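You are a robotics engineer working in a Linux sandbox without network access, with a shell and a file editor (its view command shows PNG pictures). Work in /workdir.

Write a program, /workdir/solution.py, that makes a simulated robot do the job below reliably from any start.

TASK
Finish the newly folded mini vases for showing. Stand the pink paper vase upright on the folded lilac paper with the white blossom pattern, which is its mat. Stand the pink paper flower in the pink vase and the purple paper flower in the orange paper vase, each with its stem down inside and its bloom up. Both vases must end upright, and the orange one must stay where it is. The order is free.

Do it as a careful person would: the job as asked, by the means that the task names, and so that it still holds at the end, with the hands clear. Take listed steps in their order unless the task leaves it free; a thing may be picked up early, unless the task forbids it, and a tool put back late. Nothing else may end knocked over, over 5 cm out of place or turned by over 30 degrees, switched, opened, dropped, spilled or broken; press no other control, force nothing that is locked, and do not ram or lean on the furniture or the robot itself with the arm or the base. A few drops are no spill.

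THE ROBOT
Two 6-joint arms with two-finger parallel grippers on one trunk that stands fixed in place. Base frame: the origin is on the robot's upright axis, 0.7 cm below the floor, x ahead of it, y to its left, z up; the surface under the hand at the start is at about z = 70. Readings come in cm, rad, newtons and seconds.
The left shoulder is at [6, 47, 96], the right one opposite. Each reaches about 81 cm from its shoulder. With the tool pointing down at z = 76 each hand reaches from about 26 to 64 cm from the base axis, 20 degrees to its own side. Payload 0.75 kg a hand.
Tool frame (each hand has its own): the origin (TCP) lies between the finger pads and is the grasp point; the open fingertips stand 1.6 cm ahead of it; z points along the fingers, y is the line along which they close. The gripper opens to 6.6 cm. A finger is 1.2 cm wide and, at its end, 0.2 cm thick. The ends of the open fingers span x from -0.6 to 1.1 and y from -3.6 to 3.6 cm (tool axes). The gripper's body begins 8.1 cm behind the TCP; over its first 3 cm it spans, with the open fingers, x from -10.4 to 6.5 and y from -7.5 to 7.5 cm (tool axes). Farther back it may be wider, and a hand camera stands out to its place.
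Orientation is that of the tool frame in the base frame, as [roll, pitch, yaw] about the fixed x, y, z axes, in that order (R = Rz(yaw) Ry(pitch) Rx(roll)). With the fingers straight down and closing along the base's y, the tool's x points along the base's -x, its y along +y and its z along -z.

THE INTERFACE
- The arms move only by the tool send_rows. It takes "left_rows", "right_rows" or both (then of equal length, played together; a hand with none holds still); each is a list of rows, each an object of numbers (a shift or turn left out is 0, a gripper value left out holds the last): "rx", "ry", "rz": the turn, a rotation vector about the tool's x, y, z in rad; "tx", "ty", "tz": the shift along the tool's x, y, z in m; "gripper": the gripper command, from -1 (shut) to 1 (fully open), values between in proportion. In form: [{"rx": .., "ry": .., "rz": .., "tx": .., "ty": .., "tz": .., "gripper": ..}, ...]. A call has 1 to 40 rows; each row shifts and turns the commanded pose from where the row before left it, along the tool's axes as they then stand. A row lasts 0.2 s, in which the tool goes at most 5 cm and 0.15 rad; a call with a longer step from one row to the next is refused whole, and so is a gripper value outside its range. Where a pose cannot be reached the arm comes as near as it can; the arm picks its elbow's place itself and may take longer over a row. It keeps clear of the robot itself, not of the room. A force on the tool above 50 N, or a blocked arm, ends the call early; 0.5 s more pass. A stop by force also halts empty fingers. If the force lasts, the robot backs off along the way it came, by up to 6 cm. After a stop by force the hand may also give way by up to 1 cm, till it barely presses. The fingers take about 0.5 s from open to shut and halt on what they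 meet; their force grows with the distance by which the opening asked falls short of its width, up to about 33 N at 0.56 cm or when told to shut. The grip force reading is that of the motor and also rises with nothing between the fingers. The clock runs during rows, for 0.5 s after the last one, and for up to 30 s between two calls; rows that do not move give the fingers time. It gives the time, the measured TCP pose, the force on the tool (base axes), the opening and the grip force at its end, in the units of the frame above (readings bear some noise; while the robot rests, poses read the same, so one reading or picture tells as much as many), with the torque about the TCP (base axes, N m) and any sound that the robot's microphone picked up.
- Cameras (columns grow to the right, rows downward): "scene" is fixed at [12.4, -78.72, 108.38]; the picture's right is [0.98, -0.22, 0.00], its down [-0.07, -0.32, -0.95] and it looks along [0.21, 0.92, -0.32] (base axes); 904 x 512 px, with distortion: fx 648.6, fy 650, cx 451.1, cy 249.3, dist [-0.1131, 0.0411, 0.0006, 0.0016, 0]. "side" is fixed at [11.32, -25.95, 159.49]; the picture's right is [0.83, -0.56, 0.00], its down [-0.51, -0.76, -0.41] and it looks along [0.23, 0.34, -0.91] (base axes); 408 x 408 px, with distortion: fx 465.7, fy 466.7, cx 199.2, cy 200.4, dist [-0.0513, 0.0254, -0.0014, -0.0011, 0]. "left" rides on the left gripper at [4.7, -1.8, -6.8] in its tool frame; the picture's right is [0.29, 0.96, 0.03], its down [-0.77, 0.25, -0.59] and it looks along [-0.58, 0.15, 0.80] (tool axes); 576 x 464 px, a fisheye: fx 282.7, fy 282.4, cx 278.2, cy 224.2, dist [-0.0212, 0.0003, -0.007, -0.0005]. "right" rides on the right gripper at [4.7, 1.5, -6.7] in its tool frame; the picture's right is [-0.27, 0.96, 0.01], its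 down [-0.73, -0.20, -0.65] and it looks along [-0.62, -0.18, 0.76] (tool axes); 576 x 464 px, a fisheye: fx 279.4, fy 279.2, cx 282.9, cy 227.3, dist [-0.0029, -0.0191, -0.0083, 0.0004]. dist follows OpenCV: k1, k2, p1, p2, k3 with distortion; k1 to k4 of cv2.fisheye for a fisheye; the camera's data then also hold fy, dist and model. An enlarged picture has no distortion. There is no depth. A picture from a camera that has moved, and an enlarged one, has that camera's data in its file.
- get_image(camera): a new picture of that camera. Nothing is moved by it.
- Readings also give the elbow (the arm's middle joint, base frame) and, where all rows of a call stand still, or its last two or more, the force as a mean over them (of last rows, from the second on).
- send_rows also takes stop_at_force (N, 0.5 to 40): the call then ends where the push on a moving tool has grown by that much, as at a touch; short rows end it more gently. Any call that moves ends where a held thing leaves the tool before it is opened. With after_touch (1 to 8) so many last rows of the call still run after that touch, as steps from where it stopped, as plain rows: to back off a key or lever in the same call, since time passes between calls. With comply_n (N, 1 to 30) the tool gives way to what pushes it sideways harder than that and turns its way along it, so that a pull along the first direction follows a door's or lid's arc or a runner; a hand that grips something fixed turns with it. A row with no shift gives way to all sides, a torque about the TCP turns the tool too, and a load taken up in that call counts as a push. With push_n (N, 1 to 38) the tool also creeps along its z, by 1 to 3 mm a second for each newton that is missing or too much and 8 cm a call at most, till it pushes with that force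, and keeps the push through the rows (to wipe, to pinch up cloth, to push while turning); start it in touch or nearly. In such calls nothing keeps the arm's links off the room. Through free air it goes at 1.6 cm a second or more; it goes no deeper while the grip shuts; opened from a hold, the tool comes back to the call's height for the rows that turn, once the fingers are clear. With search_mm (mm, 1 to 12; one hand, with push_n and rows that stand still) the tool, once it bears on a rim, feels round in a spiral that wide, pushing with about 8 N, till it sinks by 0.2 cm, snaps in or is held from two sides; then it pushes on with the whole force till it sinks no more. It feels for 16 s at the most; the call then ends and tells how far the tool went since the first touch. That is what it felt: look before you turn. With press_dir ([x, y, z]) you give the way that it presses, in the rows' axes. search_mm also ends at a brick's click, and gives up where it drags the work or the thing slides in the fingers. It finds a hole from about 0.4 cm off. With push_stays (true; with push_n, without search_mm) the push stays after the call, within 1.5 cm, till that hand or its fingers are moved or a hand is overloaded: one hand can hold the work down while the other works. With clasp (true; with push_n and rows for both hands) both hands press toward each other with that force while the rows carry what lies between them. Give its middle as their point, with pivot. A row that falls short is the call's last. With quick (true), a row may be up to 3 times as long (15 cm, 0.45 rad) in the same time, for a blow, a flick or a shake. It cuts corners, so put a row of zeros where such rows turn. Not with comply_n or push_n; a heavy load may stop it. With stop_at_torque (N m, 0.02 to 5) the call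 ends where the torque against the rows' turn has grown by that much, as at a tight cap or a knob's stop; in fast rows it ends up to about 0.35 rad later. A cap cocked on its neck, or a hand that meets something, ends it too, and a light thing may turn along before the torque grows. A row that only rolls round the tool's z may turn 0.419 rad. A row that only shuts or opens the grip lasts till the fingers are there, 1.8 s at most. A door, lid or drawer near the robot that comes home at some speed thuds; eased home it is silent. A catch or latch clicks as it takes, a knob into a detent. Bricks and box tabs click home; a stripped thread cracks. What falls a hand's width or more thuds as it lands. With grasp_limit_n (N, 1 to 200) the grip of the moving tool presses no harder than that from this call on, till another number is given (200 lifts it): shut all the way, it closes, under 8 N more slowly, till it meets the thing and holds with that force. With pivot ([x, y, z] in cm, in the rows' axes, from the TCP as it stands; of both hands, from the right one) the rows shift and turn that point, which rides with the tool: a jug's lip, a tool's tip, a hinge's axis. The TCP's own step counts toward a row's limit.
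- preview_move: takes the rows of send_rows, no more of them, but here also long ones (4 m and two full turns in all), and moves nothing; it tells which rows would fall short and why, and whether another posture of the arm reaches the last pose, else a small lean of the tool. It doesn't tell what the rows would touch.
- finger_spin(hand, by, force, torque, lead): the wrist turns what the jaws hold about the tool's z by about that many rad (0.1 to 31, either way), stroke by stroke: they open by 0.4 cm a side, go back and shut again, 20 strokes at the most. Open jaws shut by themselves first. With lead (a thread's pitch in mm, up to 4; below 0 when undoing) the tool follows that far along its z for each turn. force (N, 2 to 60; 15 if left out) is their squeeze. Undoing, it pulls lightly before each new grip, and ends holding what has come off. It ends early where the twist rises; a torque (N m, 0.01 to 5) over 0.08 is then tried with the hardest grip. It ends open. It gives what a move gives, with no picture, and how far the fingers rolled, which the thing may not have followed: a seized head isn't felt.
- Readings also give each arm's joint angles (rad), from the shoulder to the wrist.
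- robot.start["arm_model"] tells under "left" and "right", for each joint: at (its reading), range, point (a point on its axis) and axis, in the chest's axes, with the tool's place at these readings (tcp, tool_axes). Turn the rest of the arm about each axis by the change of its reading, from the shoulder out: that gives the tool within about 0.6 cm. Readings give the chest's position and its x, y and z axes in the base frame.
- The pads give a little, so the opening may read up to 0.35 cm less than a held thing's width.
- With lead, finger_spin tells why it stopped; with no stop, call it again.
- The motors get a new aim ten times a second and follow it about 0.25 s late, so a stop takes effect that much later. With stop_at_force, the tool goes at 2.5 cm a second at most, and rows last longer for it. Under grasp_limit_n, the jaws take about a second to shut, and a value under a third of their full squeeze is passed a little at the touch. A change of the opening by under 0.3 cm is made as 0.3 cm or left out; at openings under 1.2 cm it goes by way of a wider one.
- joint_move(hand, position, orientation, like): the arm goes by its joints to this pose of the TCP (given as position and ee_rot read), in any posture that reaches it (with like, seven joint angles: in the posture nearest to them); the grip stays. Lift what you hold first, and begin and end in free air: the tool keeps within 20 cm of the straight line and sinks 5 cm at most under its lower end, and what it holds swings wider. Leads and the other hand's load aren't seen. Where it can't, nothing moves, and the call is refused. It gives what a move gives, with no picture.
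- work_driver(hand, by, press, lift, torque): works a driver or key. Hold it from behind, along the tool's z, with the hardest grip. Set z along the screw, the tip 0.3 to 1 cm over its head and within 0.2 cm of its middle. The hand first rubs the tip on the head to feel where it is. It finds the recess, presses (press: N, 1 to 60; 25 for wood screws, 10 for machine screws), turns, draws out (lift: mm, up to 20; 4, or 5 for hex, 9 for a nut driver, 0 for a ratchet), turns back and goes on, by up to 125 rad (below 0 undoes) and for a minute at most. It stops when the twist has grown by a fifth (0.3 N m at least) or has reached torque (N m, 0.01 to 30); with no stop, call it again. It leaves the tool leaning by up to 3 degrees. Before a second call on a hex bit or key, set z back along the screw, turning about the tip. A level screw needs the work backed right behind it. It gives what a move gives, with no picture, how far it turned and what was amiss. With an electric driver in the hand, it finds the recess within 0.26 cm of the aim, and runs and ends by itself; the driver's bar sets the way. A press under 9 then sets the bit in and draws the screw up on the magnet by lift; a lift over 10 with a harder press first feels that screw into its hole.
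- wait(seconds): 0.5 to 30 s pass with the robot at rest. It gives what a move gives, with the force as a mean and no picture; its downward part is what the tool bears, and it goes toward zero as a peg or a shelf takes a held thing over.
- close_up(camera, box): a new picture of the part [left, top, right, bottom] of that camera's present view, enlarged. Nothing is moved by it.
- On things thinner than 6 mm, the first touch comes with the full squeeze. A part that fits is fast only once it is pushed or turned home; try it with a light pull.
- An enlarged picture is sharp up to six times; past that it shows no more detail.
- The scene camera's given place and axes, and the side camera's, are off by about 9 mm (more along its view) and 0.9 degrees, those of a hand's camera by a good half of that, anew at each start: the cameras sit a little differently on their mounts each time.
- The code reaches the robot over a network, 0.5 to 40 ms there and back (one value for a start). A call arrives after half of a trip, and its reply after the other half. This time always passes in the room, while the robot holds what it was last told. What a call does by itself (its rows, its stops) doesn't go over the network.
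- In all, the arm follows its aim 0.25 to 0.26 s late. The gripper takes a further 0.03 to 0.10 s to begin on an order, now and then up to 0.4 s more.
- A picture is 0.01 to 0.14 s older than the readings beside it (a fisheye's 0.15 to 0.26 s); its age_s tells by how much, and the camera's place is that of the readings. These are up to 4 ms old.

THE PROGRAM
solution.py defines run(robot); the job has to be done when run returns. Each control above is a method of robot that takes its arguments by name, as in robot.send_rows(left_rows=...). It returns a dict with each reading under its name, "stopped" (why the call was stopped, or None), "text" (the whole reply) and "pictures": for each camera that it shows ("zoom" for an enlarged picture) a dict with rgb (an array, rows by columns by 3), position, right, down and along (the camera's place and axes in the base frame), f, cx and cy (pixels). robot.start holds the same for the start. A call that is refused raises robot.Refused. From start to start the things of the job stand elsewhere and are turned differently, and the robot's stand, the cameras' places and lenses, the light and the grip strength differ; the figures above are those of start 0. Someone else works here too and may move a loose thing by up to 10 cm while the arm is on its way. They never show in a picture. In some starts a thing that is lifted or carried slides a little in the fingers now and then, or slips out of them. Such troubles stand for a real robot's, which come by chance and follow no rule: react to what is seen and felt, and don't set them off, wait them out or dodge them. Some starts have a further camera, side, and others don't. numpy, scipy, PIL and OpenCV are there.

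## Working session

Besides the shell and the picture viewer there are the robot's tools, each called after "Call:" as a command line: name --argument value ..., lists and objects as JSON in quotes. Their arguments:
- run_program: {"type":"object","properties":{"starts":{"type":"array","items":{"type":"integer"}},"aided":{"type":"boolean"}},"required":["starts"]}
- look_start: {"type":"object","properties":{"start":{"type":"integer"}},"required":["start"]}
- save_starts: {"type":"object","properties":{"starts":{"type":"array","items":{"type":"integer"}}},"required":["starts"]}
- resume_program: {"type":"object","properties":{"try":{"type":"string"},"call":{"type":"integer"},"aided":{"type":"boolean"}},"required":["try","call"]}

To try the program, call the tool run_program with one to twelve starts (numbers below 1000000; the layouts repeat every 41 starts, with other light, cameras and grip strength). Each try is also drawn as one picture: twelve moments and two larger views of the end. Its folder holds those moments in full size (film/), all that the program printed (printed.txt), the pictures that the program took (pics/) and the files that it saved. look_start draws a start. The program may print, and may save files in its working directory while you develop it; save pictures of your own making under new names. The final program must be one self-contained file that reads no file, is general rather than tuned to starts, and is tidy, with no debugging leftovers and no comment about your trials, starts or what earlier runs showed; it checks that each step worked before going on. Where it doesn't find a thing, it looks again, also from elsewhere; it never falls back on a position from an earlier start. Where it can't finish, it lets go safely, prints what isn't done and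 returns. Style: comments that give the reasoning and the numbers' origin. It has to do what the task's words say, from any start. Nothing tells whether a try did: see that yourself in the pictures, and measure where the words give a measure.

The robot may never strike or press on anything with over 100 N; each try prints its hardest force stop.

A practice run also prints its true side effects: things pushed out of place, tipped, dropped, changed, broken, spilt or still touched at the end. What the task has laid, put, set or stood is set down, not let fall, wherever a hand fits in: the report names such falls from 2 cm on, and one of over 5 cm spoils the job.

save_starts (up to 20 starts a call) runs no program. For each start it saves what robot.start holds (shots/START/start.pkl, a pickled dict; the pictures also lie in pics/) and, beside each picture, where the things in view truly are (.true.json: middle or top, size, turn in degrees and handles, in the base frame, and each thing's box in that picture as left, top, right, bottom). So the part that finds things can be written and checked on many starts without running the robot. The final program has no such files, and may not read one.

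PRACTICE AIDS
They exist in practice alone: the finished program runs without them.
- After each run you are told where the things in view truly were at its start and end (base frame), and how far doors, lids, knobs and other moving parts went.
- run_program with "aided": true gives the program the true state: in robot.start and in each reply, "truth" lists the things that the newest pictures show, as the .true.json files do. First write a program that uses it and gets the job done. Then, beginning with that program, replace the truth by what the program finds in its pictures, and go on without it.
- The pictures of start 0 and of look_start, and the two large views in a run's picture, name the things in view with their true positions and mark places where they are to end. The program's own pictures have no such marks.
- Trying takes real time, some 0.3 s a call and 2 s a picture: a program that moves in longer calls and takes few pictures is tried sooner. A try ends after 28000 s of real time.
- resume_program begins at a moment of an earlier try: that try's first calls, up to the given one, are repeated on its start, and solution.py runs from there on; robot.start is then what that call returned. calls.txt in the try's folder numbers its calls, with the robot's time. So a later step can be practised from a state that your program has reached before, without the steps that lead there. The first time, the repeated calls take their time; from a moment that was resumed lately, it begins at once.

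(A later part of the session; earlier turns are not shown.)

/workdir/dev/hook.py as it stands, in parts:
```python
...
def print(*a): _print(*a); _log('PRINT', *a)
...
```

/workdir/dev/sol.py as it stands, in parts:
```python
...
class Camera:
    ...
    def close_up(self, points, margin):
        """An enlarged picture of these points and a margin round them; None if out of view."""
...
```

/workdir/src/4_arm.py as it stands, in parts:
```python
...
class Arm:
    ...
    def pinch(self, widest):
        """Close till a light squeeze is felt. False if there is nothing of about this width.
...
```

```bash
cd /workdir && cat > dev/brief.sh <<'EOF'
#!/bin/bash
# usage: brief.sh RUNNO
for d in /workdir/runs/$1_start*; do echo "== $(basename $d)"; grep -E "PRINT|MOVE|TEXT|STOP|CRASH|REFUSED|pinch|END" $d/log.txt | grep -v "ready for" | sed -E 's/ z \[.*//; s/\[ *([0-9]+) +[0-9]+\] */\1 /; s/; the commanded.*//; s/MOVE the //; s/pinch.* ([^ ]+ [^ ]+ (True|False))/p \1/; s/PRINT //; s/ True//' | cut -c1-140 | tr '\n' '|'; echo; done
EOF
chmod +x dev/brief.sh; dev/brief.sh 020
```

```text
== 020_start0
22 pink vase right OnMat cost 0.1|61 p 4.17:0.4 3.92:3.3 d -0.15 low 0.63|111 pink flower right InVase cost 0.2|141 p 1.63:0.1 1.59:1.4 d 0.03 low 0.22|213 Setback: no hand can take the pink vase to its place.|242 pink vase right OnTable cost 32.1|294 p 3.83:0.0 3.69:2.7 d 0.05 low 0.11|341 Setback: no hand can take the pink vase to its place.|361 Setback: no hand can take the pink vase to its place.|381 Setback: no hand can take the pink vase to its place.|401 Setback: no hand can take the pink vase to its place.|421 Setback: the pink flower cannot be stood in the pink vase as they are.|441 Setback: the pink flower cannot be stood in the pink vase as they are.|461 Setback: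 the pink flower cannot be stood in the pink vase as they are.|481 Setback: the pink flower cannot be stood in the pink vase as they are.|501 Setback: the pink flower cannot be stood in the pink vase as they are.|521 Setback: the pink flower cannot be stood in the pink vase as they are.|541 purple flower left OnTable cost 3.7|566 p 1.67:0.4 1.59:1.1 d 0.03 low 0.10|602 purple flower left InVase cost 0.1|632 p 1.63:0.0 1.59:1.4 d 0.03 low 0.32|697 Not done: the pink vase is not seen standing on its mat; the pink flower is not seen standing in the pink vase.|697 END real 1098 cpu 134|
== 020_start1
25 pink vase right OnMat cost 0.5|57 p 3.99:0.5 3.92:1.2 d 0.03 low 0.88|116 pink vase right OnMat cost 1.3|158 p 3.84:0.2 3.52:2.8 d -0.17 low 0.78|207 pink flower right InVase cost 0.2|223 Setback: the pink flower is no longer where it was.|244 pink flower right InVase cost 0.3|279 STOPPED stopped in row 1 (right hand): the held thing left the tool|287 p 1.14:0.0 1.10:2.1 d 0.05 low 0.29|358 Setback: the pink flower is not seen in the right hand.|368 Setback: the pink flower is not seen in the right hand.|458 pink vase right OnMat cost 13.8|520 p 3.67:0.2 3.60:0.5 False d 0.01 low 0.64|570 p 3.71:0.1 3.60:0.7 False d 0.01 low 0.74|615 p 3.70:0.2 3.59:0.1 False d 0.01 low 0.53|619 Setback: the pink vase does not come up with the hand.|648 pink vase right OnMat cost 10.8|650 Setback: the right arm did not get where it was sent.|671 pink vase right OnMat cost 12.3|716 p 3.66:0.0 3.59:0.9 False d 0.00 low 0.69|767 p 3.70:0.0 3.59:0.5 False d 0.00 low 0.83|807 p 3.70:0.1 3.59:0.1 False d 0.00 low 0.66|811 Setback: the pink vase does not come up with the hand.|832 pink vase right OnMat cost 12.0|881 p 3.66:0.0 3.55:0.0 False d -0.04 low 1.10|920 p 3.66:0.0 3.59:0.6 False d 0.01 low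 0.65|961 p 3.66:0.1 3.59:0.1 False d 0.01 low 0.53|965 Setback: the pink vase does not come up with the hand.|986 pink vase right OnMat cost 12.9|988 Setback: the right arm did not get where it was sent.|1009 Setback: no hand can take the pink flower to its place.|1029 Setback: no hand can take the pink flower to its place.|1049 Setback: no hand can take the pink flower to its place.|1069 Setback: no hand can take the pink flower to its place.|1089 Setback: no hand can take the pink flower to its place.|1109 purple flower left InVase cost 2.4|1146 p 1.61:0.0 1.58:1.3 d 0.02 low 0.28|1221 Setback: the purple flower cannot be stood in the orange vase as they are.|1241 Setback: the purple flower cannot be stood in the orange vase as they are.|1261 Setback: the purple flower cannot be stood in the orange vase as they are.|1281 Setback: the purple flower cannot be stood in the orange vase as they are.|1301 Setback: the purple flower cannot be stood in the orange vase as they are.|1321 Setback: the purple flower cannot be stood in the orange vase as they are.|1341 Not done: the pink vase is not seen standing on its mat; the pink flower is not seen standing in the pink vase; the purple flower is no|1341 END real 1719 cpu 210|
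== 020_start2
22 pink vase right OnMat cost 2.1|66 TEXT ['heard: crack']|66 p 3.81:0.1 3.68:0.1 False d -0.03 low 1.41|109 p 3.78:0.1 3.68:0.1 False d -0.02 low 1.16|155 p 3.79:0.0 3.72:0.2 False d 0.03 low 1.06|159 Setback: the pink vase does not come up with the hand.|181 pink vase right OnMat cost 1.3|218 p 4.11:0.0 4.04:1.1 d -0.01 low 1.02|276 pink flower right OnTable cost 3.9|328 p 1.11:0.0 1.05:0.2 False d -0.02 low 0.40|336 Setback: the pink flower is no longer where it was.|357 pink flower right InVase cost 7.4|407 p 1.34:0.9 1.21:22.4 d -0.03 low 0.40|408 STOPPED stopped in row 1 (right hand): the held thing left the tool|436 Setback: the pink flower is no longer where it was.|468 Looking again for the pink flower and its place.|503 Looking again for the pink flower and its place.|536 Looking again for the pink flower and its place.|569 Looking again for the pink flower and its place.|603 Looking again for the pink flower and its place.|636 purple flower left InVase cost 0.0|667 p 1.63:0.0 1.60:1.1 d 0.03 low 0.46|748 Not done: the pink flower is not seen standing in the pink vase.|748 END real 839 cpu 150|
== 020_start3
24 pink vase right OnMat cost 1.2|65 p 3.97:0.1 3.76:2.1 d -0.15 low 1.18|123 pink flower right InVase cost 0.2|170 p 1.40:0.1 1.34:1.2 d 0.02 low 0.22|275 Setback: no hand can take the pink vase to its place.|305 Setback: no hand can take the pink vase to its place.|335 Setback: no hand can take the pink vase to its place.|365 Setback: no hand can take the pink vase to its place.|395 Setback: no hand can take the pink vase to its place.|425 Setback: no hand can take the pink vase to its place.|455 Looking again for the pink flower and its place.|486 Looking again for the pink flower and its place.|517 Looking again for the pink flower and its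 place.|549 Looking again for the pink flower and its place.|581 Looking again for the pink flower and its place.|612 Looking again for the pink flower and its place.|644 purple flower left InVase cost 3.3|684 p 1.68:0.0 1.54:6.1 d -0.04 low 0.06|770 Setback: the purple flower cannot be stood in the orange vase as they are.|800 Setback: the purple flower cannot be stood in the orange vase as they are.|830 Setback: the purple flower cannot be stood in the orange vase as they are.|860 Setback: the purple flower cannot be stood in the orange vase as they are.|890 Setback: the purple flower cannot be stood in the orange vase as they are.|920 Setback: the purple flower cannot be stood in the orange vase as they are.|950 Not done: the pink vase is not seen standing on its mat; the pink flower is not seen standing in the pink vase; the purple flower is not|950 END real 1450 cpu 321|
```

```bash
cd /workdir && sed -n 1,60p runs/020_start0/log.txt | cut -c1-230 | sed -E 's/\[#[^]]*\]//' | awk 'NR>=9'; sed -n 48,64p runs/020_start0/calls.txt | tr '\n' ';'; echo; sed -n 44,68p runs/020_start2/calls.txt | tr '\n' ';'
```

```text
[ 22    10]   table 70.47 scale 0.914 clutter 2269
[ 22    10] MOVE the pink vase right OnMat cost 0.1 z [0.45, -0.45, -0.77] x [-0.54, 0.54, -0.64] 0.6s
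[ 23    28]   travel right [30.2, -12.6, 79.5] off [0.58, -0.3, 0.13] q [1.25, 0.63, 1.75, -0.76, 1.08, 2.27]
[ 24    28]   fingers #24:0.95/0.95 [np.float64(0.5)]
[ 29    29]   note pink vase True  err scene:0.9 right:0.5 left:2.6 side:1.1 of 4 at [31.6, -13.3, 72.9] tilt 0 TRUE off [-0.4, -0.1, 0.4] tilt 0
[ 32    36]   settle 3 calls; off [0.12, 0.01, -0.02] F [3.4, 9.8, -4.8]
[ 36    36]   note pink vase True  err scene:0.9 right:1.6 left:0.9 side:1.3 of 4 at [31.6, -13.3, 72.9] tilt 0 TRUE off [-0.4, -0.1, 0.4] tilt 0
[ 41    44]   settle 5 calls; off [0.05, 0.06, -0.03] F [1.2, 2.8, -7.3]
[ 45    44]   note pink vase True  err right:0.9 side:1.3 of 2 at [31.6, -13.3, 72.9] tilt 0 TRUE off [-0.4, -0.1, 0.4] tilt 0
[ 51    52]   settle 6 calls; off [0.04, 0.08, -0.1] F [-1.9, -4.3, 4.3]
[ 61    61]   pinch 4.73:0.0 4.30:0.0 4.17:0.4 3.92:3.3 True d -0.15 low 0.63
[ 66    63]   note pink vase held True  err scene:1.7 right:3.1 side:2.8 of 3 at [31.7, -13.4, 75.3] tilt 1 TRUE off [-0.4, -0.2, 0.4] tilt 0 tip [0.98, -0.93, 1.02] z [0.46
[ 67    66]   travel right [51.1, -9.0, 75.8] off [-0.3, 0.05, -0.01] q [0.85, 0.85, 1.47, -1.05, 0.48, 1.61]
[ 71    66]   note pink vase held True  err right:2.0 left:2.4 of 2 at [50.5, -9.3, 75.8] tilt 2 TRUE off [-0.1, -0.6, 0.3] tilt 1 tip [0.94, -0.96, 1.07] z [0.45, -0.49, -0
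[ 75    66]   mat True ([50.6, -9.3, 70.7], np.float64(14.1), ('TRUE off', [-0.9, 0.2, 0.5]))
[ 76    71]   settle 1 calls; off [-0.03, 0.01, -0.03] F [1.1, 1.7, 4.8]
[ 80    71]   note pink vase held True  err right:1.9 left:3.2 of 2 at [50.6, -9.3, 74.2] tilt 1 TRUE off [-0.0, -0.5, 0.3] tilt 2 tip [0.92, -1.0, 1.11] z [0.46, -0.49, -0.
[ 84    71]   mat True ([50.7, -9.3, 70.7], np.float64(14.1), ('TRUE off', [-0.8, 0.2, 0.5]))
[ 86    77]   settle 2 calls; off [-0.06, 0.01, -0.06] F [8.5, 10.8, -9.7]
[ 90    85]   travel left [19.1, 26.9, 104.0] off [0.07, 0.22, 0.12] q [0.9, -0.6, 2.2, 0.1, 1.27, -0.28]
[ 91    90]   travel right [3.5, -23.1, 104.0] off [-0.06, -0.26, 0.11] q [1.92, -0.52, 2.17, -0.27, 1.33, 1.2]
[ 91    90] SURVEY
[ 99    90]   note orange vase True  err scene:0.6 right:2.0 left:0.7 side:0.4 of 4 at [40.8, 10.9, 73.0] tilt 0 TRUE off [-0.3, -0.1, 0.5] tilt 0
[103    90]   note pink vase True  err scene:1.0 right:1.2 left:1.6 side:1.0 of 4 at [50.5, -9.1, 73.2] tilt 3 TRUE off [-0.3, -0.1, 0.6] tilt 3
[107    90]   note pink flower True  err scene:1.1 right:1.0 left:0.9 side:1.0 of 4 at [39.6, -25.4, 71.1] tilt 0 TRUE off [-0.3, -0.0, 0.6] tilt 0
[111    90]   note purple flower True  err scene:0.7 right:0.6 left:0.4 side:0.7 of 4 at [30.7, 1.0, 71.1] tilt 0 TRUE off [-0.3, 0.0, 0.6] tilt 0
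[111    90]   mat True ([50.6, -9.3, 70.8], np.float64(14.1), ('TRUE off', [-0.9, 0.2, 0.7]))
[111    90]   table 70.59 scale 0.910 clutter 1713
[111    90] MOVE the pink flower right InVase cost 0.2 z [-0.46, -0.07, -0.88] x [-0.87, -0.12, 0.47] 0.1s
[112    98]   travel right [38.2, -23.3, 79.2] off [0.13, 0.1, 0.26] q [0.85, 0.58, 1.78, -0.5, 1.01, -0.88]
[113    98]   fingers #113:1.00/1.00 [np.float64(1.0)]
[118    99]   note pink flower True  err scene:1.0 right:1.5 left:0.6 side:0.6 of 4 at [39.5, -25.3, 71.1] tilt 0 TRUE off [-0.4, 0.1, 0.6] tilt 0
[120   105]   settle 2 calls; off [0.0, -0.06, -0.06] F [1.8, 2.3, 4.9]
[124   105]   note pink flower True  err scene:0.9 right:1.2 of 2 at [39.4, -25.4, 71.1] tilt 0 TRUE off [-0.5, 0.0, 0.6] tilt 0
[126   109]   settle 2 calls; off [0.02, 0.06, -0.1] F [2.3, 2.9, 5.0]
[130   109]   note pink flower True  err scene:0.8 right:1.7 of 2 at [39.3, -25.4, 71.0] tilt 0 TRUE off [-0.6, 0.0, 0.5] tilt 0
[134   114]   settle 4 calls; off [0.06, -0.0, 0.07] F [6.8, 5.6, -7.8]
[141   122]   pinch 2.53:0.0 2.10:0.1 1.63:0.1 1.59:1.4 True d 0.03 low 0.22
[146   124]   note pink flower held True  err scene:1.2 right:1.5 side:1.6 of 3 at [39.2, -25.4, 73.3] tilt 1 TRUE off [-0.4, 0.1, 0.4] tilt 0 tip [-0.17, 0.26, 0.49] z [-0.45, 
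[147   132]   travel right [49.1, -8.9, 84.4] off [-0.14, 0.15, -0.21] q [0.94, 0.68, 1.7, -1.66, 0.65, 2.03]
[151   132]   note pink flower held True  err scene:2.0 right:1.9 left:1.4 side:1.4 of 4 at [49.9, -8.8, 83.0] tilt 87 TRUE off [-0.6, -0.0, 0.4] tilt 87 tip [-0.12, 0.2
[154   132]   note pink vase True  err scene:1.1 left:1.4 of 2 at [50.1, -9.0, 73.0] tilt 3 TRUE off [-0.7, -0.0, 0.4] tilt 3
[155   135]   settle 1 calls; off [-0.02, -0.01, -0.1] F [-7.8, -12.1, 6.3]
[159   135]   note pink flower held True  err scene:2.1 right:1.8 left:0.6 side:1.5 of 4 at [50.2, -9.2, 80.8] tilt 87 TRUE off [-0.6, -0.1, 0.4] tilt 87 tip [-0.12, 0.2
[163   135]   note pink vase True  err scene:1.0 right:0.6 left:1.4 of 3 at [50.2, -9.0, 73.0] tilt 3 TRUE off [-0.6, 0.0, 0.4] tilt 3
[166   142]   settle 3 calls; off [-0.02, -0.06, -0.05] F [8.3, 12.4, -12.0]
[170   142]   note pink flower held True  err scene:1.6 right:3.2 left:0.8 side:1.6 of 4 at [50.3, -9.1, 78.0] tilt 87 TRUE off [-0.5, -0.0, 0.4] tilt 87 tip [-0.13, 0.2
[174   142]   note pink vase True  err scene:1.2 right:1.1 left:1.6 of 3 at [50.2, -9.0, 73.0] tilt 3 TRUE off [-0.6, 0.0, 0.4] tilt 3
[175   145]   settle 1 calls; off [0.05, -0.04, -0.06] F [-6.6, -8.2, 8.2]
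[179   153]   travel left [24.1, 31.2, 104.0] off [-0.02, -0.17, 0.21] q [0.52, -0.55, 2.17, 0.24, 1.33, -0.74]
[180   159]   travel right [27.2, -35.7, 104.0] off [-0.26, 0.12, 0.3] q [0.24, -0.52, 2.16, 0.32, 1.34, -1.26]
[180   159] SURVEY
48 48.6 s send_rows;49 49.9 s send_rows;50 51.2 s send_rows;51 52.5 s send_rows;52 53.2 s send_rows;53 54.1 s send_rows;54 55.0 s send_rows;55 55.9 s send_rows;56 56.8 s send_rows;57 57.5 s send_rows;58 58.3 s send_rows;59 59.0 s send_rows;60 60.1 s send_rows;61 61.1 s wait;62 62.8 s send_rows;63 62.8 s close_up;64 62.9 s close_up;
44 39.6 s send_rows;45 41.2 s send_rows;46 42.7 s send_rows;47 44.2 s send_rows;48 45.7 s send_rows;49 47.0 s send_rows;50 48.2 s send_rows;51 49.4 s send_rows;52 50.7 s send_rows;53 51.6 s send_rows;54 52.7 s send_rows;55 53.6 s send_rows;56 54.5 s send_rows;57 55.3 s send_rows;58 56.0 s send_rows;59 56.9 s send_rows;60 57.8 s send_rows;61 59.1 s send_rows;62 60.0 s send_rows;63 60.7 s send_rows;64 62.4 s send_rows;65 63.6 s send_rows;66 65.2 s send_rows;67 66.1 s send_rows;68 67.1 s send_rows;
```

View /workdir/runs/020_start0/film.png

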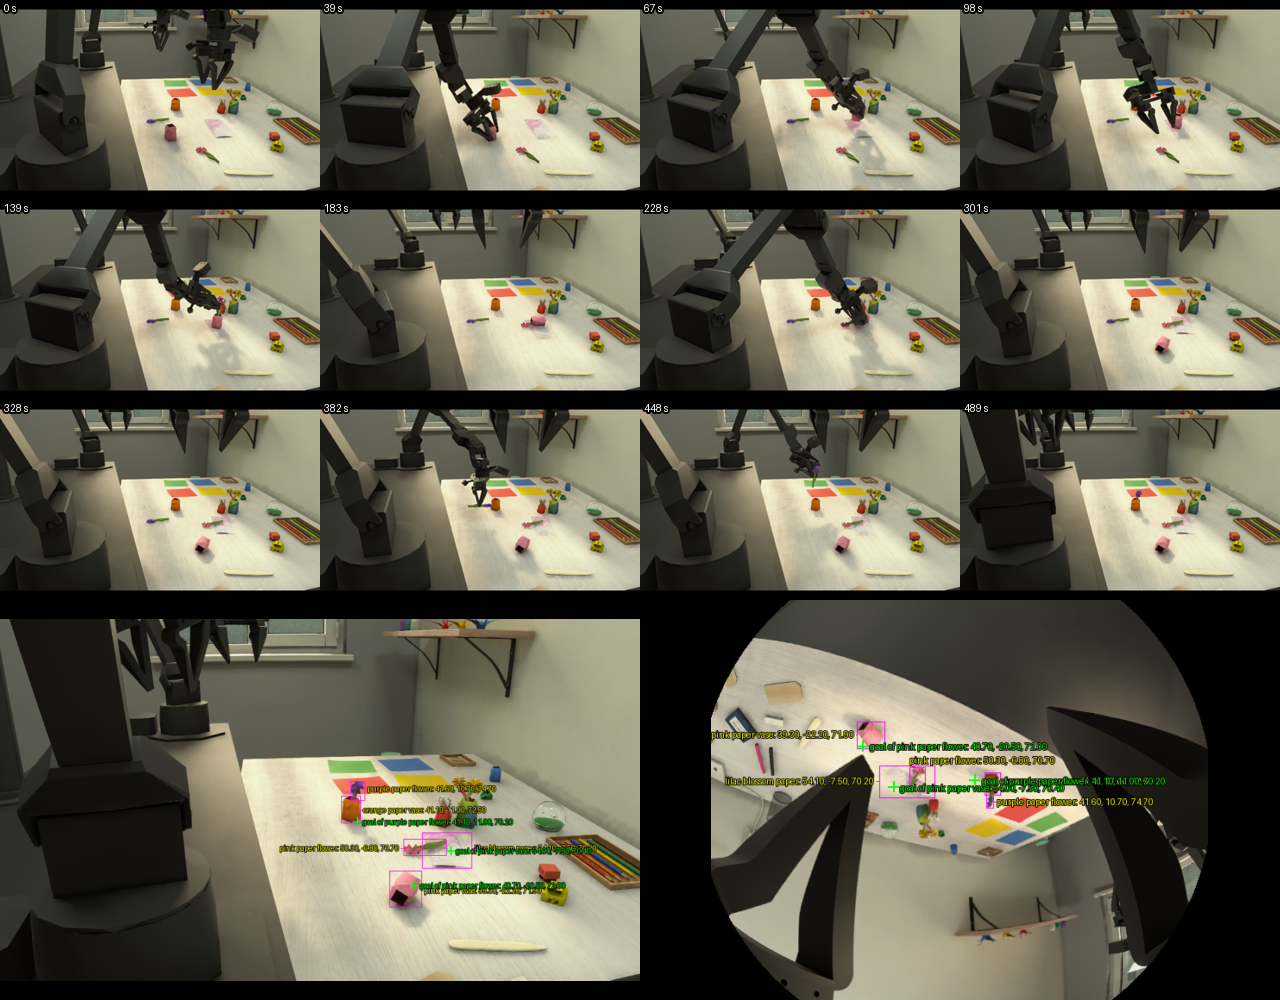

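```bash
cd /workdir && cat > solution.py <<'EOF'
import numpy as np, cv2
def run(robot):
    ims=[]
    def show(tag):
        r=robot.close_up(camera='scene',box=[540,210,700,370]); ims.append(cv2.resize(r['pictures']['zoom']['rgb'],(320,320)))
        T={t['name']:t for t in r['truth'] if 'centre' in t}
        print(tag,r['right_finger_gap'],[(T[n]['centre'],T[n].get('tilt')) for n in ('pink paper vase','pink paper flower') if n in T])
    show('start')
    for g in (robot.start['right_finger_gap']+.4,6.6):
        robot.send_rows(right_rows=[{'gripper':2*g/6.6-1}]); show(g)
    robot.wait(seconds=2); show('wait')
    robot.send_rows(right_rows=[{'tz':-.007}]*10); show('back')
    cv2.imwrite('rel.png',np.hstack(ims)[...,::-1])
EOF
```

```text
(no output)
```

Call:
resume_program --try "020_start0" --call 175 --aided true

```text
start 0: the program crashed; ended at 145 s after 1 calls; force stops 0; side effects: pink flower is still touched; picture: runs/021_start0/film.png
truly, at the start (base frame, cm): pink paper vase middle [32.0, -13.2, 72.5], turned 102.0 degrees; lilac blossom paper middle [51.5, -9.5, 70.2], its own corners [[55.6, -3.0, 70.1], [54.0, -16.8, 70.1], [54.0, -16.8, 70.1], [55.6, -3.0, 70.1]], 51% lying open; purple paper flower middle [31.0, 1.0, 70.5], turned -175.0 degrees; orange paper vase top [41.1, 11.0, 70.2], turned 36.0 degrees; pink paper flower middle [39.9, -25.4, 70.5], turned 108.0 degrees; pink paper vase top [32.0, -13.2, 70.2], turned 102.0 degrees; bone folder middle [46.7, -35.9, 70.3], turned -18.0 degrees; orange paper vase middle [41.1, 11.0, 72.5], turned 36.0 degrees; wooden plaque middle [36.9, -43.1, 70.2], turned -69.0 degrees; eraser middle [45.1, -44.9, 70.6], turned -86.0 degrees; yellow paper cube figure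 middle [62.2, -27.6, 71.2], turned 104.0 degrees; cotton swab middle [58.3, 3.6, 73.3], turned -123.0 degrees; cotton swab middle [58.5, 3.5, 73.3], turned -4.0 degrees; black felt pen cap middle [57.1, -46.2, 70.6], turned -91.0 degrees; cotton swab middle [58.7, 2.9, 73.3], turned -31.0 degrees; cotton swab middle [59.0, 2.7, 73.7], turned -6.0 degrees
truly, at the end (base frame, cm): pink paper vase middle [50.8, -9.0, 72.6], turned 145.0 degrees; lilac blossom paper middle [51.5, -9.5, 70.1], its own corners [[55.6, -3.0, 70.1], [54.0, -16.8, 70.1], [54.0, -16.8, 70.1], [55.6, -3.0, 70.1]], 51% lying open; purple paper flower middle [31.0, 1.0, 70.5], turned -175.0 degrees; orange paper vase top [41.1, 11.0, 70.2], turned 36.0 degrees; pink paper flower middle [51.0, -9.1, 75.9], turned -20.0 degrees; pink paper vase top [50.7, -8.9, 70.4], turned 145.0 degrees; cotton swab middle [59.0, 2.7, 73.7], turned -6.0 degrees; cotton swab middle [58.7, 2.9, 73.3], turned -31.0 degrees; cotton swab middle [59.0, 2.8, 73.4], turned 41.0 degrees; cotton swab middle [58.8, 3.0, 73.3], turned -75.0 degrees; cotton swab middle [59.3, 2.8, 73.2], turned -114.0 degrees; cotton swab middle [58.3, 3.6, 73.3], turned -123.0 degrees; cotton swab middle [58.5, 3.5, 73.3], turned -4.0 degrees; cotton swab middle [59.5, 2.8, 73.3], turned -62.0 degrees; cotton swab middle [58.9, 3.4, 73.4], turned -91.0 degrees; cotton swab middle [59.1, 3.4, 73.3], turned -88.0 degrees
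truly, parts that move: ink pad lid turns from 0 (shut) to 120 (open) degrees: -0 at the start, -0 to -0 on the way, -0 at the end
Traceback (most recent call last):
  File "solution.py", line 8, in run
    show('start')
    ~~~~^^^^^^^^^
  File "solution.py", line 7, in show
    print(tag,r['right_finger_gap'],[(T[n]['centre'],T[n].get('tilt')) for n in ('pink paper vase','pink paper flower') if n in T])
              ~^^^^^^^^^^^^^^^^^^^^
KeyError: 'right_finger_gap'
```

```bash
cd /workdir && sed -i "s/r\['right_finger_gap'\],\[/[/" solution.py; grep -E "note (orange|purple)|settle|travel|SURVEY" runs/020_start3/log.txt | awk -F'[][ ]+' '$2>=700 && $2<=760' | sed -E 's/\[#[^]]*\]//; s/err.* of/of/' | cut -c1-190
```

```text
[705   527]   settle 6 calls; off [0.06, -0.14, 0.13] F [1.6, -3.1, -5.7]
[709   527]   note purple flower held True  off [-0.4, 0.0, 0.4] tilt 90 tip [-0.36, 0.24, 0.22] z [-0.29, -0.06, -0.96] F 5.9
[713   527]   note orange vase True  off [-0.3, 0.0, 0.4] tilt 0
[719   539]   settle 6 calls; off [-0.07, -0.06, -0.17] F [9.5, -13.5, -7.9]
[723   539]   note purple flower held True  off [-0.4, -0.0, 0.3] tilt 90 tip [-0.26, 0.3, 0.23] z [-0.29, -0.03, -0.96] F 6.1
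[727   539]   note orange vase True  off [-0.3, 0.0, 0.4] tilt 0
[733   550]   settle 6 calls; off [0.0, 0.06, -0.18] F [9.8, -11.0, -8.4]
[737   562]   travel left [23.2, 30.3, 104.0] off [-0.16, 0.12, 0.4] q [0.66, -0.61, 2.22, 0.15, 1.21, -0.5]
[737   562] SURVEY
[745   562]   note orange vase False 
[750   562]   note orange vase True  off [-0.3, 0.1, 0.7] tilt 92
```

Call:
resume_program --try "020_start0" --call 175 --aided true

```text
start 0: the program ran to its end; ended at 153 s after 9 calls; force stops 0; side effects: pink vase tipped; picture: runs/022_start0/film.png
truly, at the start (base frame, cm): pink paper vase middle [32.0, -13.2, 72.5], turned 102.0 degrees; lilac blossom paper middle [51.5, -9.5, 70.2], its own corners [[55.6, -3.0, 70.1], [54.0, -16.8, 70.1], [54.0, -16.8, 70.1], [55.6, -3.0, 70.1]], 51% lying open; purple paper flower middle [31.0, 1.0, 70.5], turned -175.0 degrees; orange paper vase top [41.1, 11.0, 70.2], turned 36.0 degrees; pink paper flower middle [39.9, -25.4, 70.5], turned 108.0 degrees; pink paper vase top [32.0, -13.2, 70.2], turned 102.0 degrees; bone folder middle [46.7, -35.9, 70.3], turned -18.0 degrees; orange paper vase middle [41.1, 11.0, 72.5], turned 36.0 degrees; wooden plaque middle [36.9, -43.1, 70.2], turned -69.0 degrees; eraser middle [45.1, -44.9, 70.6], turned -86.0 degrees; yellow paper cube figure middle [62.2, -27.6, 71.2], turned 104.0 degrees; cotton swab middle [58.3, 3.6, 73.3], turned -123.0 degrees; cotton swab middle [58.5, 3.5, 73.3], turned -4.0 degrees; black felt pen cap middle [57.1, -46.2, 70.6], turned -91.0 degrees; cotton swab middle [58.7, 2.9, 73.3], turned -31.0 degrees; cotton swab middle [59.0, 2.7, 73.7], turned -6.0 degrees
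truly, at the end (base frame, cm): pink paper vase middle [51.5, -7.1, 72.0], turned -149.0 degrees; lilac blossom paper middle [51.5, -9.6, 70.1], its own corners [[55.5, -3.0, 70.1], [54.0, -16.8, 70.1], [54.0, -16.8, 70.1], [55.6, -3.0, 70.1]], 51% lying open; purple paper flower middle [31.0, 1.0, 70.5], turned -175.0 degrees; orange paper vase top [41.1, 11.0, 70.2], turned 36.0 degrees; pink paper flower middle [50.4, -5.2, 71.2], turned 127.0 degrees; pink paper vase top [52.7, -9.0, 72.1], turned -149.0 degrees; cotton swab middle [58.7, 2.9, 73.3], turned -31.0 degrees; cotton swab middle [59.0, 2.7, 73.7], turned -6.0 degrees; cotton swab middle [58.3, 3.6, 73.3], turned -123.0 degrees; cotton swab middle [58.8, 3.0, 73.3], turned -75.0 degrees; cotton swab middle [59.0, 2.8, 73.4], turned 41.0 degrees; cotton swab middle [58.5, 3.5, 73.3], turned -4.0 degrees; cotton swab middle [59.3, 2.8, 73.2], turned -114.0 degrees; cotton swab middle [58.9, 3.4, 73.4], turned -91.0 degrees; cotton swab middle [59.5, 2.8, 73.3], turned -62.0 degrees; cotton swab middle [59.1, 3.4, 73.3], turned -88.0 degrees
start [([50.8, -9.0, 72.6], 3), ([51.0, -9.1, 75.9], 87)]
1.8399999999999999 [([50.8, -8.9, 72.6], 2), ([51.2, -8.4, 74.5], 83)]
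6.6 [([51.5, -7.1, 72.0], 92), ([50.4, -5.2, 71.2], 10)]
wait [([51.5, -7.1, 72.0], 92), ([50.4, -5.2, 71.2], 10)]
back [([51.5, -7.1, 72.0], 92), ([50.4, -5.2, 71.2], 10)]
```

View /workdir/runs/022_start0/rel.png

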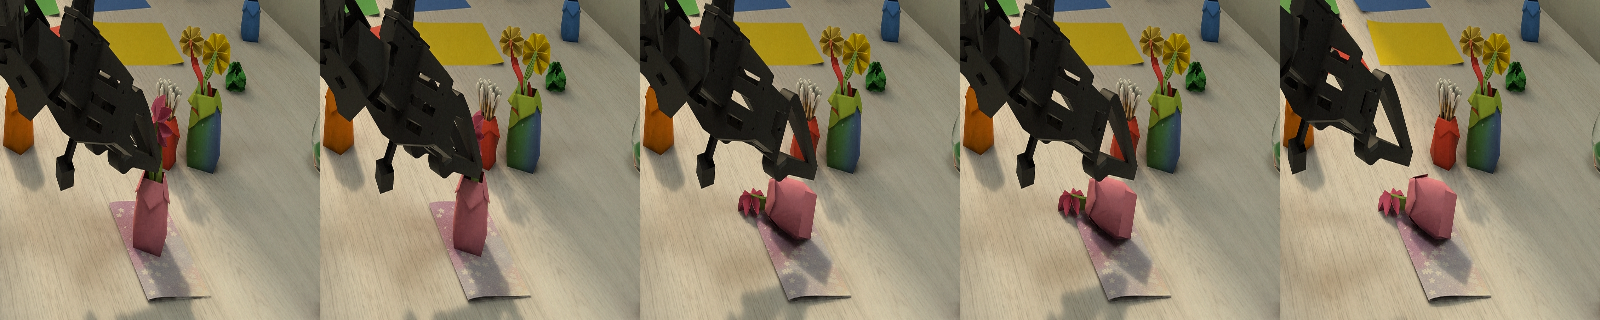

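```bash
cd /workdir && cat > solution.py <<'EOF'
import numpy as np, cv2
def run(robot):
    ims=[]
    def show(tag):
        r=robot.close_up(camera='right',box=[220,150,420,350]); ims.append(cv2.resize(r['pictures']['zoom']['rgb'],(300,300)))
        T={t['name']:t for t in r['truth'] if 'centre' in t}
        print(tag,[(T[n]['centre'],T[n].get('tilt')) for n in ('pink paper vase','pink paper flower') if n in T])
    show('start')
    for g in robot.start['right_finger_gap']+.4*np.arange(1,13):
        r=robot.send_rows(right_rows=[{'gripper':2*g/6.6-1}]); show(r['right_finger_gap'])
    robot.send_rows(right_rows=[{'tz':-.003}]*10); show('back')
    robot.send_rows(right_rows=[{'tz':-.003}]*10); show('back')
    cv2.imwrite('rel.png',np.vstack([np.hstack(ims[i:i+5]) for i in (0,5,10)])[...,::-1])
EOF
```

```text
(no output)
```

Call:
resume_program --try "020_start0" --call 175 --aided true

```text
start 0: the program ran to its end; ended at 163 s after 29 calls; force stops 0; side effects: rainbow vase tipped; yellow flower tipped; tan flower tipped; pink vase tipped; yellow flower was pushed out of place; rainbow vase was pushed out of place; picture: runs/023_start0/film.png
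truly, at the start (base frame, cm): pink paper vase middle [32.0, -13.2, 72.5], turned 102.0 degrees; lilac blossom paper middle [51.5, -9.5, 70.2], its own corners [[55.6, -3.0, 70.1], [54.0, -16.8, 70.1], [54.0, -16.8, 70.1], [55.6, -3.0, 70.1]], 51% lying open; purple paper flower middle [31.0, 1.0, 70.5], turned -175.0 degrees; orange paper vase top [41.1, 11.0, 70.2], turned 36.0 degrees; pink paper flower middle [39.9, -25.4, 70.5], turned 108.0 degrees; pink paper vase top [32.0, -13.2, 70.2], turned 102.0 degrees; bone folder middle [46.7, -35.9, 70.3], turned -18.0 degrees; orange paper vase middle [41.1, 11.0, 72.5], turned 36.0 degrees; wooden plaque middle [36.9, -43.1, 70.2], turned -69.0 degrees; eraser middle [45.1, -44.9, 70.6], turned -86.0 degrees; yellow paper cube figure middle [62.2, -27.6, 71.2], turned 104.0 degrees; cotton swab middle [58.3, 3.6, 73.3], turned -123.0 degrees; cotton swab middle [58.5, 3.5, 73.3], turned -4.0 degrees; black felt pen cap middle [57.1, -46.2, 70.6], turned -91.0 degrees; cotton swab middle [58.7, 2.9, 73.3], turned -31.0 degrees; cotton swab middle [59.0, 2.7, 73.7], turned -6.0 degrees
truly, at the end (base frame, cm): pink paper vase middle [53.8, -5.0, 72.1], turned 149.0 degrees; lilac blossom paper middle [53.3, -9.0, 70.1], its own corners [[58.2, -3.1, 70.1], [54.8, -16.5, 70.1], [54.8, -16.5, 70.1], [58.2, -3.1, 70.1]], 52% lying open; purple paper flower middle [31.0, 1.0, 70.5], turned -175.0 degrees; orange paper vase top [41.1, 11.0, 70.2], turned 36.0 degrees; pink paper flower middle [67.2, -1.8, 70.5], turned 39.0 degrees; pink paper vase top [52.6, -6.9, 72.1], turned 149.0 degrees; cotton swab middle [58.7, 2.9, 73.3], turned -31.0 degrees; cotton swab middle [59.0, 2.7, 73.7], turned -6.0 degrees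; cotton swab middle [58.3, 3.6, 73.3], turned -123.0 degrees; cotton swab middle [58.8, 3.0, 73.3], turned -75.0 degrees; cotton swab middle [58.5, 3.5, 73.3], turned -4.0 degrees; cotton swab middle [59.3, 2.8, 73.2], turned -114.0 degrees; cotton swab middle [59.5, 3.2, 73.1], turned -49.0 degrees; red paper vase middle [59.2, 3.3, 71.9], turned -65.0 degrees; orange paper vase middle [41.1, 11.0, 72.5], turned 36.0 degrees; red paper cube figure middle [65.3, -22.3, 71.2], turned -80.0 degrees
start [([50.8, -9.0, 72.6], 3), ([51.0, -9.1, 75.9], 87)]
1.83 [([50.8, -8.9, 72.6], 2), ([51.2, -8.4, 74.5], 83)]
2.22 [([50.7, -8.8, 72.6], 4), ([51.2, -8.2, 74.4], 95)]
2.65 [([50.8, -8.5, 72.7], 6), ([50.9, -7.7, 74.4], 101)]
3.04 [([53.8, -5.0, 72.1], 90), ([67.2, -1.8, 70.5], 0)]
3.43 [([53.8, -5.0, 72.1], 90), ([67.2, -1.8, 70.5], 0)]
3.82 [([53.8, -5.0, 72.1], 90), ([67.2, -1.8, 70.5], 0)]
4.25 [([53.8, -5.0, 72.1], 90), ([67.2, -1.8, 70.5], 0)]
4.64 [([53.8, -5.0, 72.1], 90), ([67.2, -1.8, 70.5], 0)]
5.03 [([53.8, -5.0, 72.1], 90), ([67.2, -1.8, 70.5], 0)]
5.42 [([53.8, -5.0, 72.1], 90), ([67.2, -1.8, 70.5], 0)]
5.85 [([53.8, -5.0, 72.1], 90), ([67.2, -1.8, 70.5], 0)]
6.24 [([53.8, -5.0, 72.1], 90), ([67.2, -1.8, 70.5], 0)]
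back [([53.8, -5.0, 72.1], 90), ([67.2, -1.8, 70.5], 0)]
back [([53.8, -5.0, 72.1], 90), ([67.2, -1.8, 70.5], 0)]
```

View /workdir/runs/023_start0/rel.png

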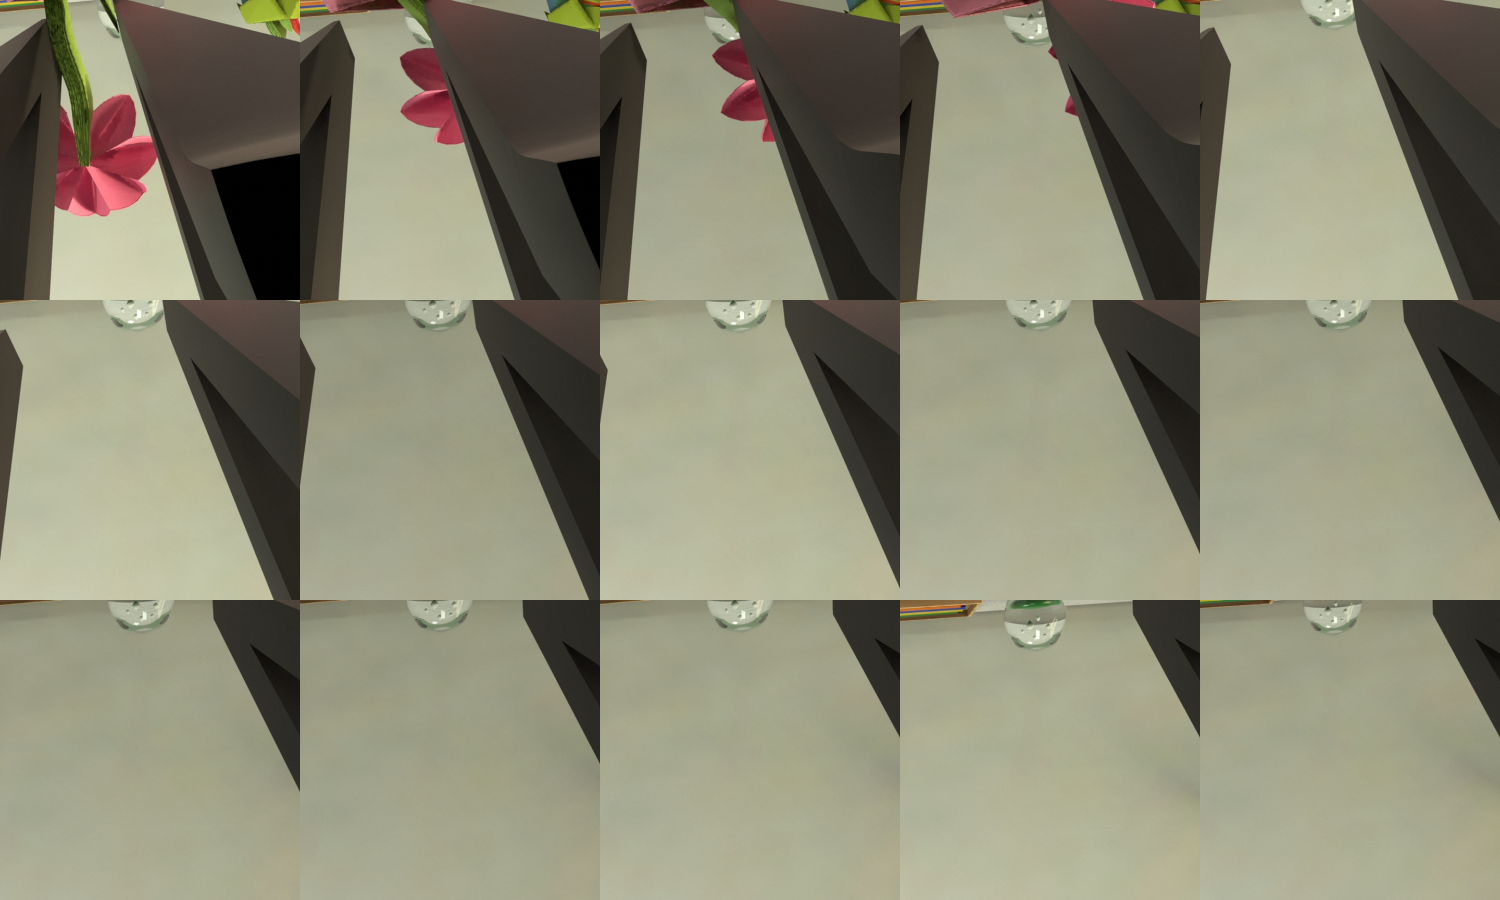

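```bash
cd /workdir && cat > solution.py <<'EOF'
import numpy as np
def run(robot):
    st={'c':robot.start['clock'],'k':1}; out=open('o.txt','w')
    def s(hand,g,move=0,n=1):
        rows=[]
        for _ in range(n):
            st['k']*=-1; rows.append({'gripper':float(2*g/6.6-1),'rz':move*st['k']})
        r=robot.send_rows(**{hand+'_rows':rows}); dt=r['clock']-st['c']; st['c']=r['clock']
        return f"{r[hand+'_finger_gap']-g:.2f}"+(f"/{r[hand+'_grip_force']}/{dt:.1f}" if hand=='right' else '')+'!'*bool(r['stopped'])+'C'*('crack' in r['text'])
    for move in (0,.002,.02):
        s('left',3)
        print('free small',move,*[s('left',g,move) for g in 3-.04*np.arange(1,16)],file=out)
        print('free wider',move,*[(s('left',g+.5,move),s('left',g,move))[1] for g in 2.4-.02*np.arange(1,11)],file=out)
        s('left',1.1)
        print('free narrow',move,*[s('left',g,move) for g in 1.1-.04*np.arange(1,12)],file=out)
    for move in (.002,0):
        for up in (.5,1.2):
            print('vase',move,up,*[(s('right',g+up,move),s('right',g,move))[1] for g in 3.74+.05*np.cos(np.arange(20)*2.4)],file=out)
EOF
```

```text
(no output)
```

Call:
resume_program --try "020_start0" --call 51 --aided true

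```text
start 0: the program ran to its end; ended at 329 s after 304 calls; force stops 0; side effects: pink vase broken; the hand isn't clear of pink vase; pink vase lies mostly off the cloth; picture: runs/024_start0/film.png
truly, at the start (base frame, cm): pink paper vase middle [32.0, -13.2, 72.5], turned 102.0 degrees; lilac blossom paper middle [51.5, -9.5, 70.2], its own corners [[55.6, -3.0, 70.1], [54.0, -16.8, 70.1], [54.0, -16.8, 70.1], [55.6, -3.0, 70.1]], 51% lying open; purple paper flower middle [31.0, 1.0, 70.5], turned -175.0 degrees; orange paper vase top [41.1, 11.0, 70.2], turned 36.0 degrees; pink paper flower middle [39.9, -25.4, 70.5], turned 108.0 degrees; pink paper vase top [32.0, -13.2, 70.2], turned 102.0 degrees; bone folder middle [46.7, -35.9, 70.3], turned -18.0 degrees; orange paper vase middle [41.1, 11.0, 72.5], turned 36.0 degrees; wooden plaque middle [36.9, -43.1, 70.2], turned -69.0 degrees; eraser middle [45.1, -44.9, 70.6], turned -86.0 degrees; yellow paper cube figure middle [62.2, -27.6, 71.2], turned 104.0 degrees; cotton swab middle [58.3, 3.6, 73.3], turned -123.0 degrees; cotton swab middle [58.5, 3.5, 73.3], turned -4.0 degrees; black felt pen cap middle [57.1, -46.2, 70.6], turned -91.0 degrees; cotton swab middle [58.7, 2.9, 73.3], turned -31.0 degrees; cotton swab middle [59.0, 2.7, 73.7], turned -6.0 degrees
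truly, at the end (base frame, cm): pink paper vase middle [32.4, -13.1, 72.5], turned 102.0 degrees; lilac blossom paper middle [51.5, -9.5, 70.2], its own corners [[55.6, -3.0, 70.1], [54.0, -16.8, 70.1], [54.0, -16.8, 70.1], [55.6, -3.0, 70.1]], 51% lying open; purple paper flower middle [31.0, 1.0, 70.5], turned -175.0 degrees; orange paper vase top [41.1, 11.0, 70.2], turned 36.0 degrees; pink paper flower middle [39.9, -25.4, 70.5], turned 108.0 degrees; pink paper vase top [32.4, -13.1, 70.2], turned 102.0 degrees; orange paper vase middle [41.1, 11.0, 72.5], turned 36.0 degrees; bone folder middle [46.7, -35.9, 70.3], turned -18.0 degrees; wooden plaque middle [36.9, -43.1, 70.2], turned -69.0 degrees; cotton swab middle [58.7, 2.9, 73.3], turned -31.0 degrees; cotton swab middle [58.3, 3.6, 73.3], turned -123.0 degrees; cotton swab middle [58.5, 3.5, 73.3], turned -4.0 degrees; cotton swab middle [59.0, 2.7, 73.7], turned -6.0 degrees; cotton swab middle [58.8, 3.0, 73.3], turned -75.0 degrees; cotton swab middle [59.3, 2.8, 73.2], turned -114.0 degrees; red paper vase middle [59.2, 3.3, 71.9], turned -65.0 degrees
truly, parts that move: ink pad lid turns from 0 (shut) to 120 (open) degrees: -0 at the start, -0 to -0 on the way, -0 at the end
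```

```bash
cd /workdir && cat runs/024_start0/o.txt
```

```text
free small 0 0.04 0.08 0.12 0.16 -0.11 -0.07 -0.03 0.01 0.05 0.09 0.13 0.17 -0.06 -0.02 0.02
free wider 0 0.04 0.06 -0.04 -0.02 0.00 0.02 0.04 -0.06 -0.04 -0.02
free narrow 0 0.03 0.07 -0.01 0.03 0.07 0.11 0.15 0.00 0.04 0.08 0.12
free small 0.002 0.00 0.04 0.08 0.12 -0.11 -0.07 -0.03 0.01 0.05 0.09 0.13 0.17 -0.10 -0.06 -0.02
free wider 0.002 0.00 0.02 0.04 -0.06 -0.04 -0.02 0.00 0.02 -0.04 -0.02
free narrow 0.002 0.03 0.07 -0.04 -0.00 0.04 0.08 0.12 0.16 -0.08 -0.04 -0.00
free small 0.02 0.08 0.12 0.16 -0.07 -0.03 0.01 0.05 0.09 0.13 0.17 -0.10 -0.06 -0.02 0.02 0.06
free wider 0.02 -0.04 -0.02 0.00 0.02 -0.04 -0.02 0.00 0.02 0.04 0.06
free narrow 0.02 0.07 0.03 0.07 0.11 -0.00 0.04 0.08 0.12 0.16 -0.00 0.04
vase 0.002 0.5 -0.01/0.1/1.2 0.01/0.5/1.2 -0.00/0.4/1.2 -0.03/0.1/1.2 -0.02/0.4/0.7 -0.00/0.0/0.7 0.05/0.0/1.2 -0.01/0.4/1.2 -0.01/0.0/0.7 0.02/0.8/0.7 0.02/0.0/0.7 0.03/0.0/1.2 0.01/0.7/1.2 0.03/0.0/1.3 0.03/0.7/0.7 0.01/0.3/1.2 0.00/0.4/0.7 0.02/0.5/1.2 0.04/0.6/1.2 0.00/0.9/1.3
vase 0.002 1.2 -0.01/1.1/0.7 0.04/1.4/0.7 0.04/1.3/1.2 -0.10/3.7/1.2 0.05/3.1/0.8 0.04/2.1/0.7 0.09/3.4/1.2 -0.01/0.4/2.0!C -0.01/0.0/1.2 0.02/0.0/1.2 0.02/0.1/0.7 0.03/0.1/1.2 0.01/0.1/1.2 -0.01/0.1/1.2 -0.00/0.1/1.2 -0.02/0.1/0.7 0.00/0.1/0.7 0.02/0.0/1.2 0.00/0.0/1.2 -0.03/0.0/0.8
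vase 0 0.5 -0.01/0.1/0.7 0.01/0.0/0.7 -0.03/0.2/0.9 0.01/0.1/0.9 0.02/0.1/0.9 -0.00/0.1/1.0 -0.02/0.0/0.7 -0.01/0.0/0.7 -0.01/0.0/0.9 0.02/0.2/0.9 0.02/0.1/0.9 0.03/0.1/0.7 0.01/0.1/0.7 -0.01/0.1/0.9 -0.00/0.1/0.9 -0.02/0.0/0.9 0.00/0.1/1.0 0.02/0.1/0.9 0.00/0.1/0.7 -0.03/0.1/0.9
vase 0 1.2 -0.01/0.0/0.9 0.01/0.1/1.2 -0.03/0.0/0.9 0.01/0.1/0.9 0.02/0.0/0.9 -0.00/0.0/0.9 -0.02/0.1/0.9 -0.01/0.1/0.9 -0.01/0.1/0.9 0.02/0.1/0.7 0.02/0.0/0.9 0.03/0.0/0.9 0.01/0.0/0.9 -0.01/0.0/0.9 -0.00/0.2/0.9 -0.02/0.1/0.9 0.00/0.2/0.9 0.02/0.1/1.0 0.00/0.1/0.9 -0.03/0.0/0.7
```

```bash
cd /workdir && cat > solution.py <<'EOF'
import numpy as np
def run(robot):
    st={'c':robot.start['clock'],'k':1}; out=open('o.txt','w')
    def s(hand,g,move=0,n=1):
        rows=[]
        for _ in range(n):
            st['k']*=-1; rows.append({'gripper':float(2*g/6.6-1),'rz':move*st['k']})
        r=robot.send_rows(**{hand+'_rows':rows}); dt=r['clock']-st['c']; st['c']=r['clock']
        st['F']=r[hand+'_grip_force']; st['crack']=st.get('crack') or 'crack' in r['text']
        return f"{100*(r[hand+'_finger_gap']-g):.0f}/{r[hand+'_grip_force']}/{10*dt:.0f}"+'!'*bool(r['stopped'])+'C'*('crack' in r['text'])
    for g in (5.4,5,4.6,4.2,3.8): s('right',g,.002)
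    for move,up,n in ((.002,.5,40),(.002,.3,30),(0,.3,30),(0,.5,30)):
        print('\nvase',move,up,end=' ',file=out)
        for g in 3.64+.05*np.cos(np.arange(n)*2.4):
            if up<.4: s('right',g+up+.5,move)
            s('right',g+up,move); print(s('right',g,move),end=' ',file=out)
            if st['crack']: return
EOF
```

```text
(no output)
```

Call:
resume_program --try "020_start0" --call 51 --aided true

```text
start 0: the program ran to its end; ended at 367 s after 325 calls; force stops 0; side effects: the hand isn't clear of pink vase; pink vase lies mostly off the cloth; picture: runs/025_start0/film.png
truly, at the start (base frame, cm): pink paper vase middle [32.0, -13.2, 72.5], turned 102.0 degrees; lilac blossom paper middle [51.5, -9.5, 70.2], its own corners [[55.6, -3.0, 70.1], [54.0, -16.8, 70.1], [54.0, -16.8, 70.1], [55.6, -3.0, 70.1]], 51% lying open; purple paper flower middle [31.0, 1.0, 70.5], turned -175.0 degrees; orange paper vase top [41.1, 11.0, 70.2], turned 36.0 degrees; pink paper flower middle [39.9, -25.4, 70.5], turned 108.0 degrees; pink paper vase top [32.0, -13.2, 70.2], turned 102.0 degrees; bone folder middle [46.7, -35.9, 70.3], turned -18.0 degrees; orange paper vase middle [41.1, 11.0, 72.5], turned 36.0 degrees; wooden plaque middle [36.9, -43.1, 70.2], turned -69.0 degrees; eraser middle [45.1, -44.9, 70.6], turned -86.0 degrees; yellow paper cube figure middle [62.2, -27.6, 71.2], turned 104.0 degrees; cotton swab middle [58.3, 3.6, 73.3], turned -123.0 degrees; cotton swab middle [58.5, 3.5, 73.3], turned -4.0 degrees; black felt pen cap middle [57.1, -46.2, 70.6], turned -91.0 degrees; cotton swab middle [58.7, 2.9, 73.3], turned -31.0 degrees; cotton swab middle [59.0, 2.7, 73.7], turned -6.0 degrees
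truly, at the end (base frame, cm): pink paper vase middle [31.9, -12.9, 72.5], turned 103.0 degrees; lilac blossom paper middle [51.5, -9.5, 70.2], its own corners [[55.6, -3.0, 70.1], [54.0, -16.8, 70.1], [54.0, -16.8, 70.1], [55.6, -3.0, 70.1]], 51% lying open; purple paper flower middle [31.0, 1.0, 70.5], turned -175.0 degrees; orange paper vase top [41.1, 11.0, 70.2], turned 36.0 degrees; pink paper flower middle [39.9, -25.4, 70.5], turned 108.0 degrees; pink paper vase top [31.9, -12.9, 70.2], turned 103.0 degrees; orange paper vase middle [41.1, 11.0, 72.5], turned 36.0 degrees; bone folder middle [46.7, -35.9, 70.3], turned -18.0 degrees; wooden plaque middle [36.9, -43.1, 70.2], turned -69.0 degrees; cotton swab middle [58.7, 2.9, 73.3], turned -31.0 degrees; cotton swab middle [58.3, 3.6, 73.3], turned -123.0 degrees; cotton swab middle [58.5, 3.5, 73.3], turned -4.0 degrees; cotton swab middle [59.0, 2.7, 73.7], turned -6.0 degrees; cotton swab middle [58.8, 3.0, 73.3], turned -75.0 degrees; cotton swab middle [59.3, 2.8, 73.2], turned -114.0 degrees; red paper vase middle [59.2, 3.3, 71.9], turned -65.0 degrees
```

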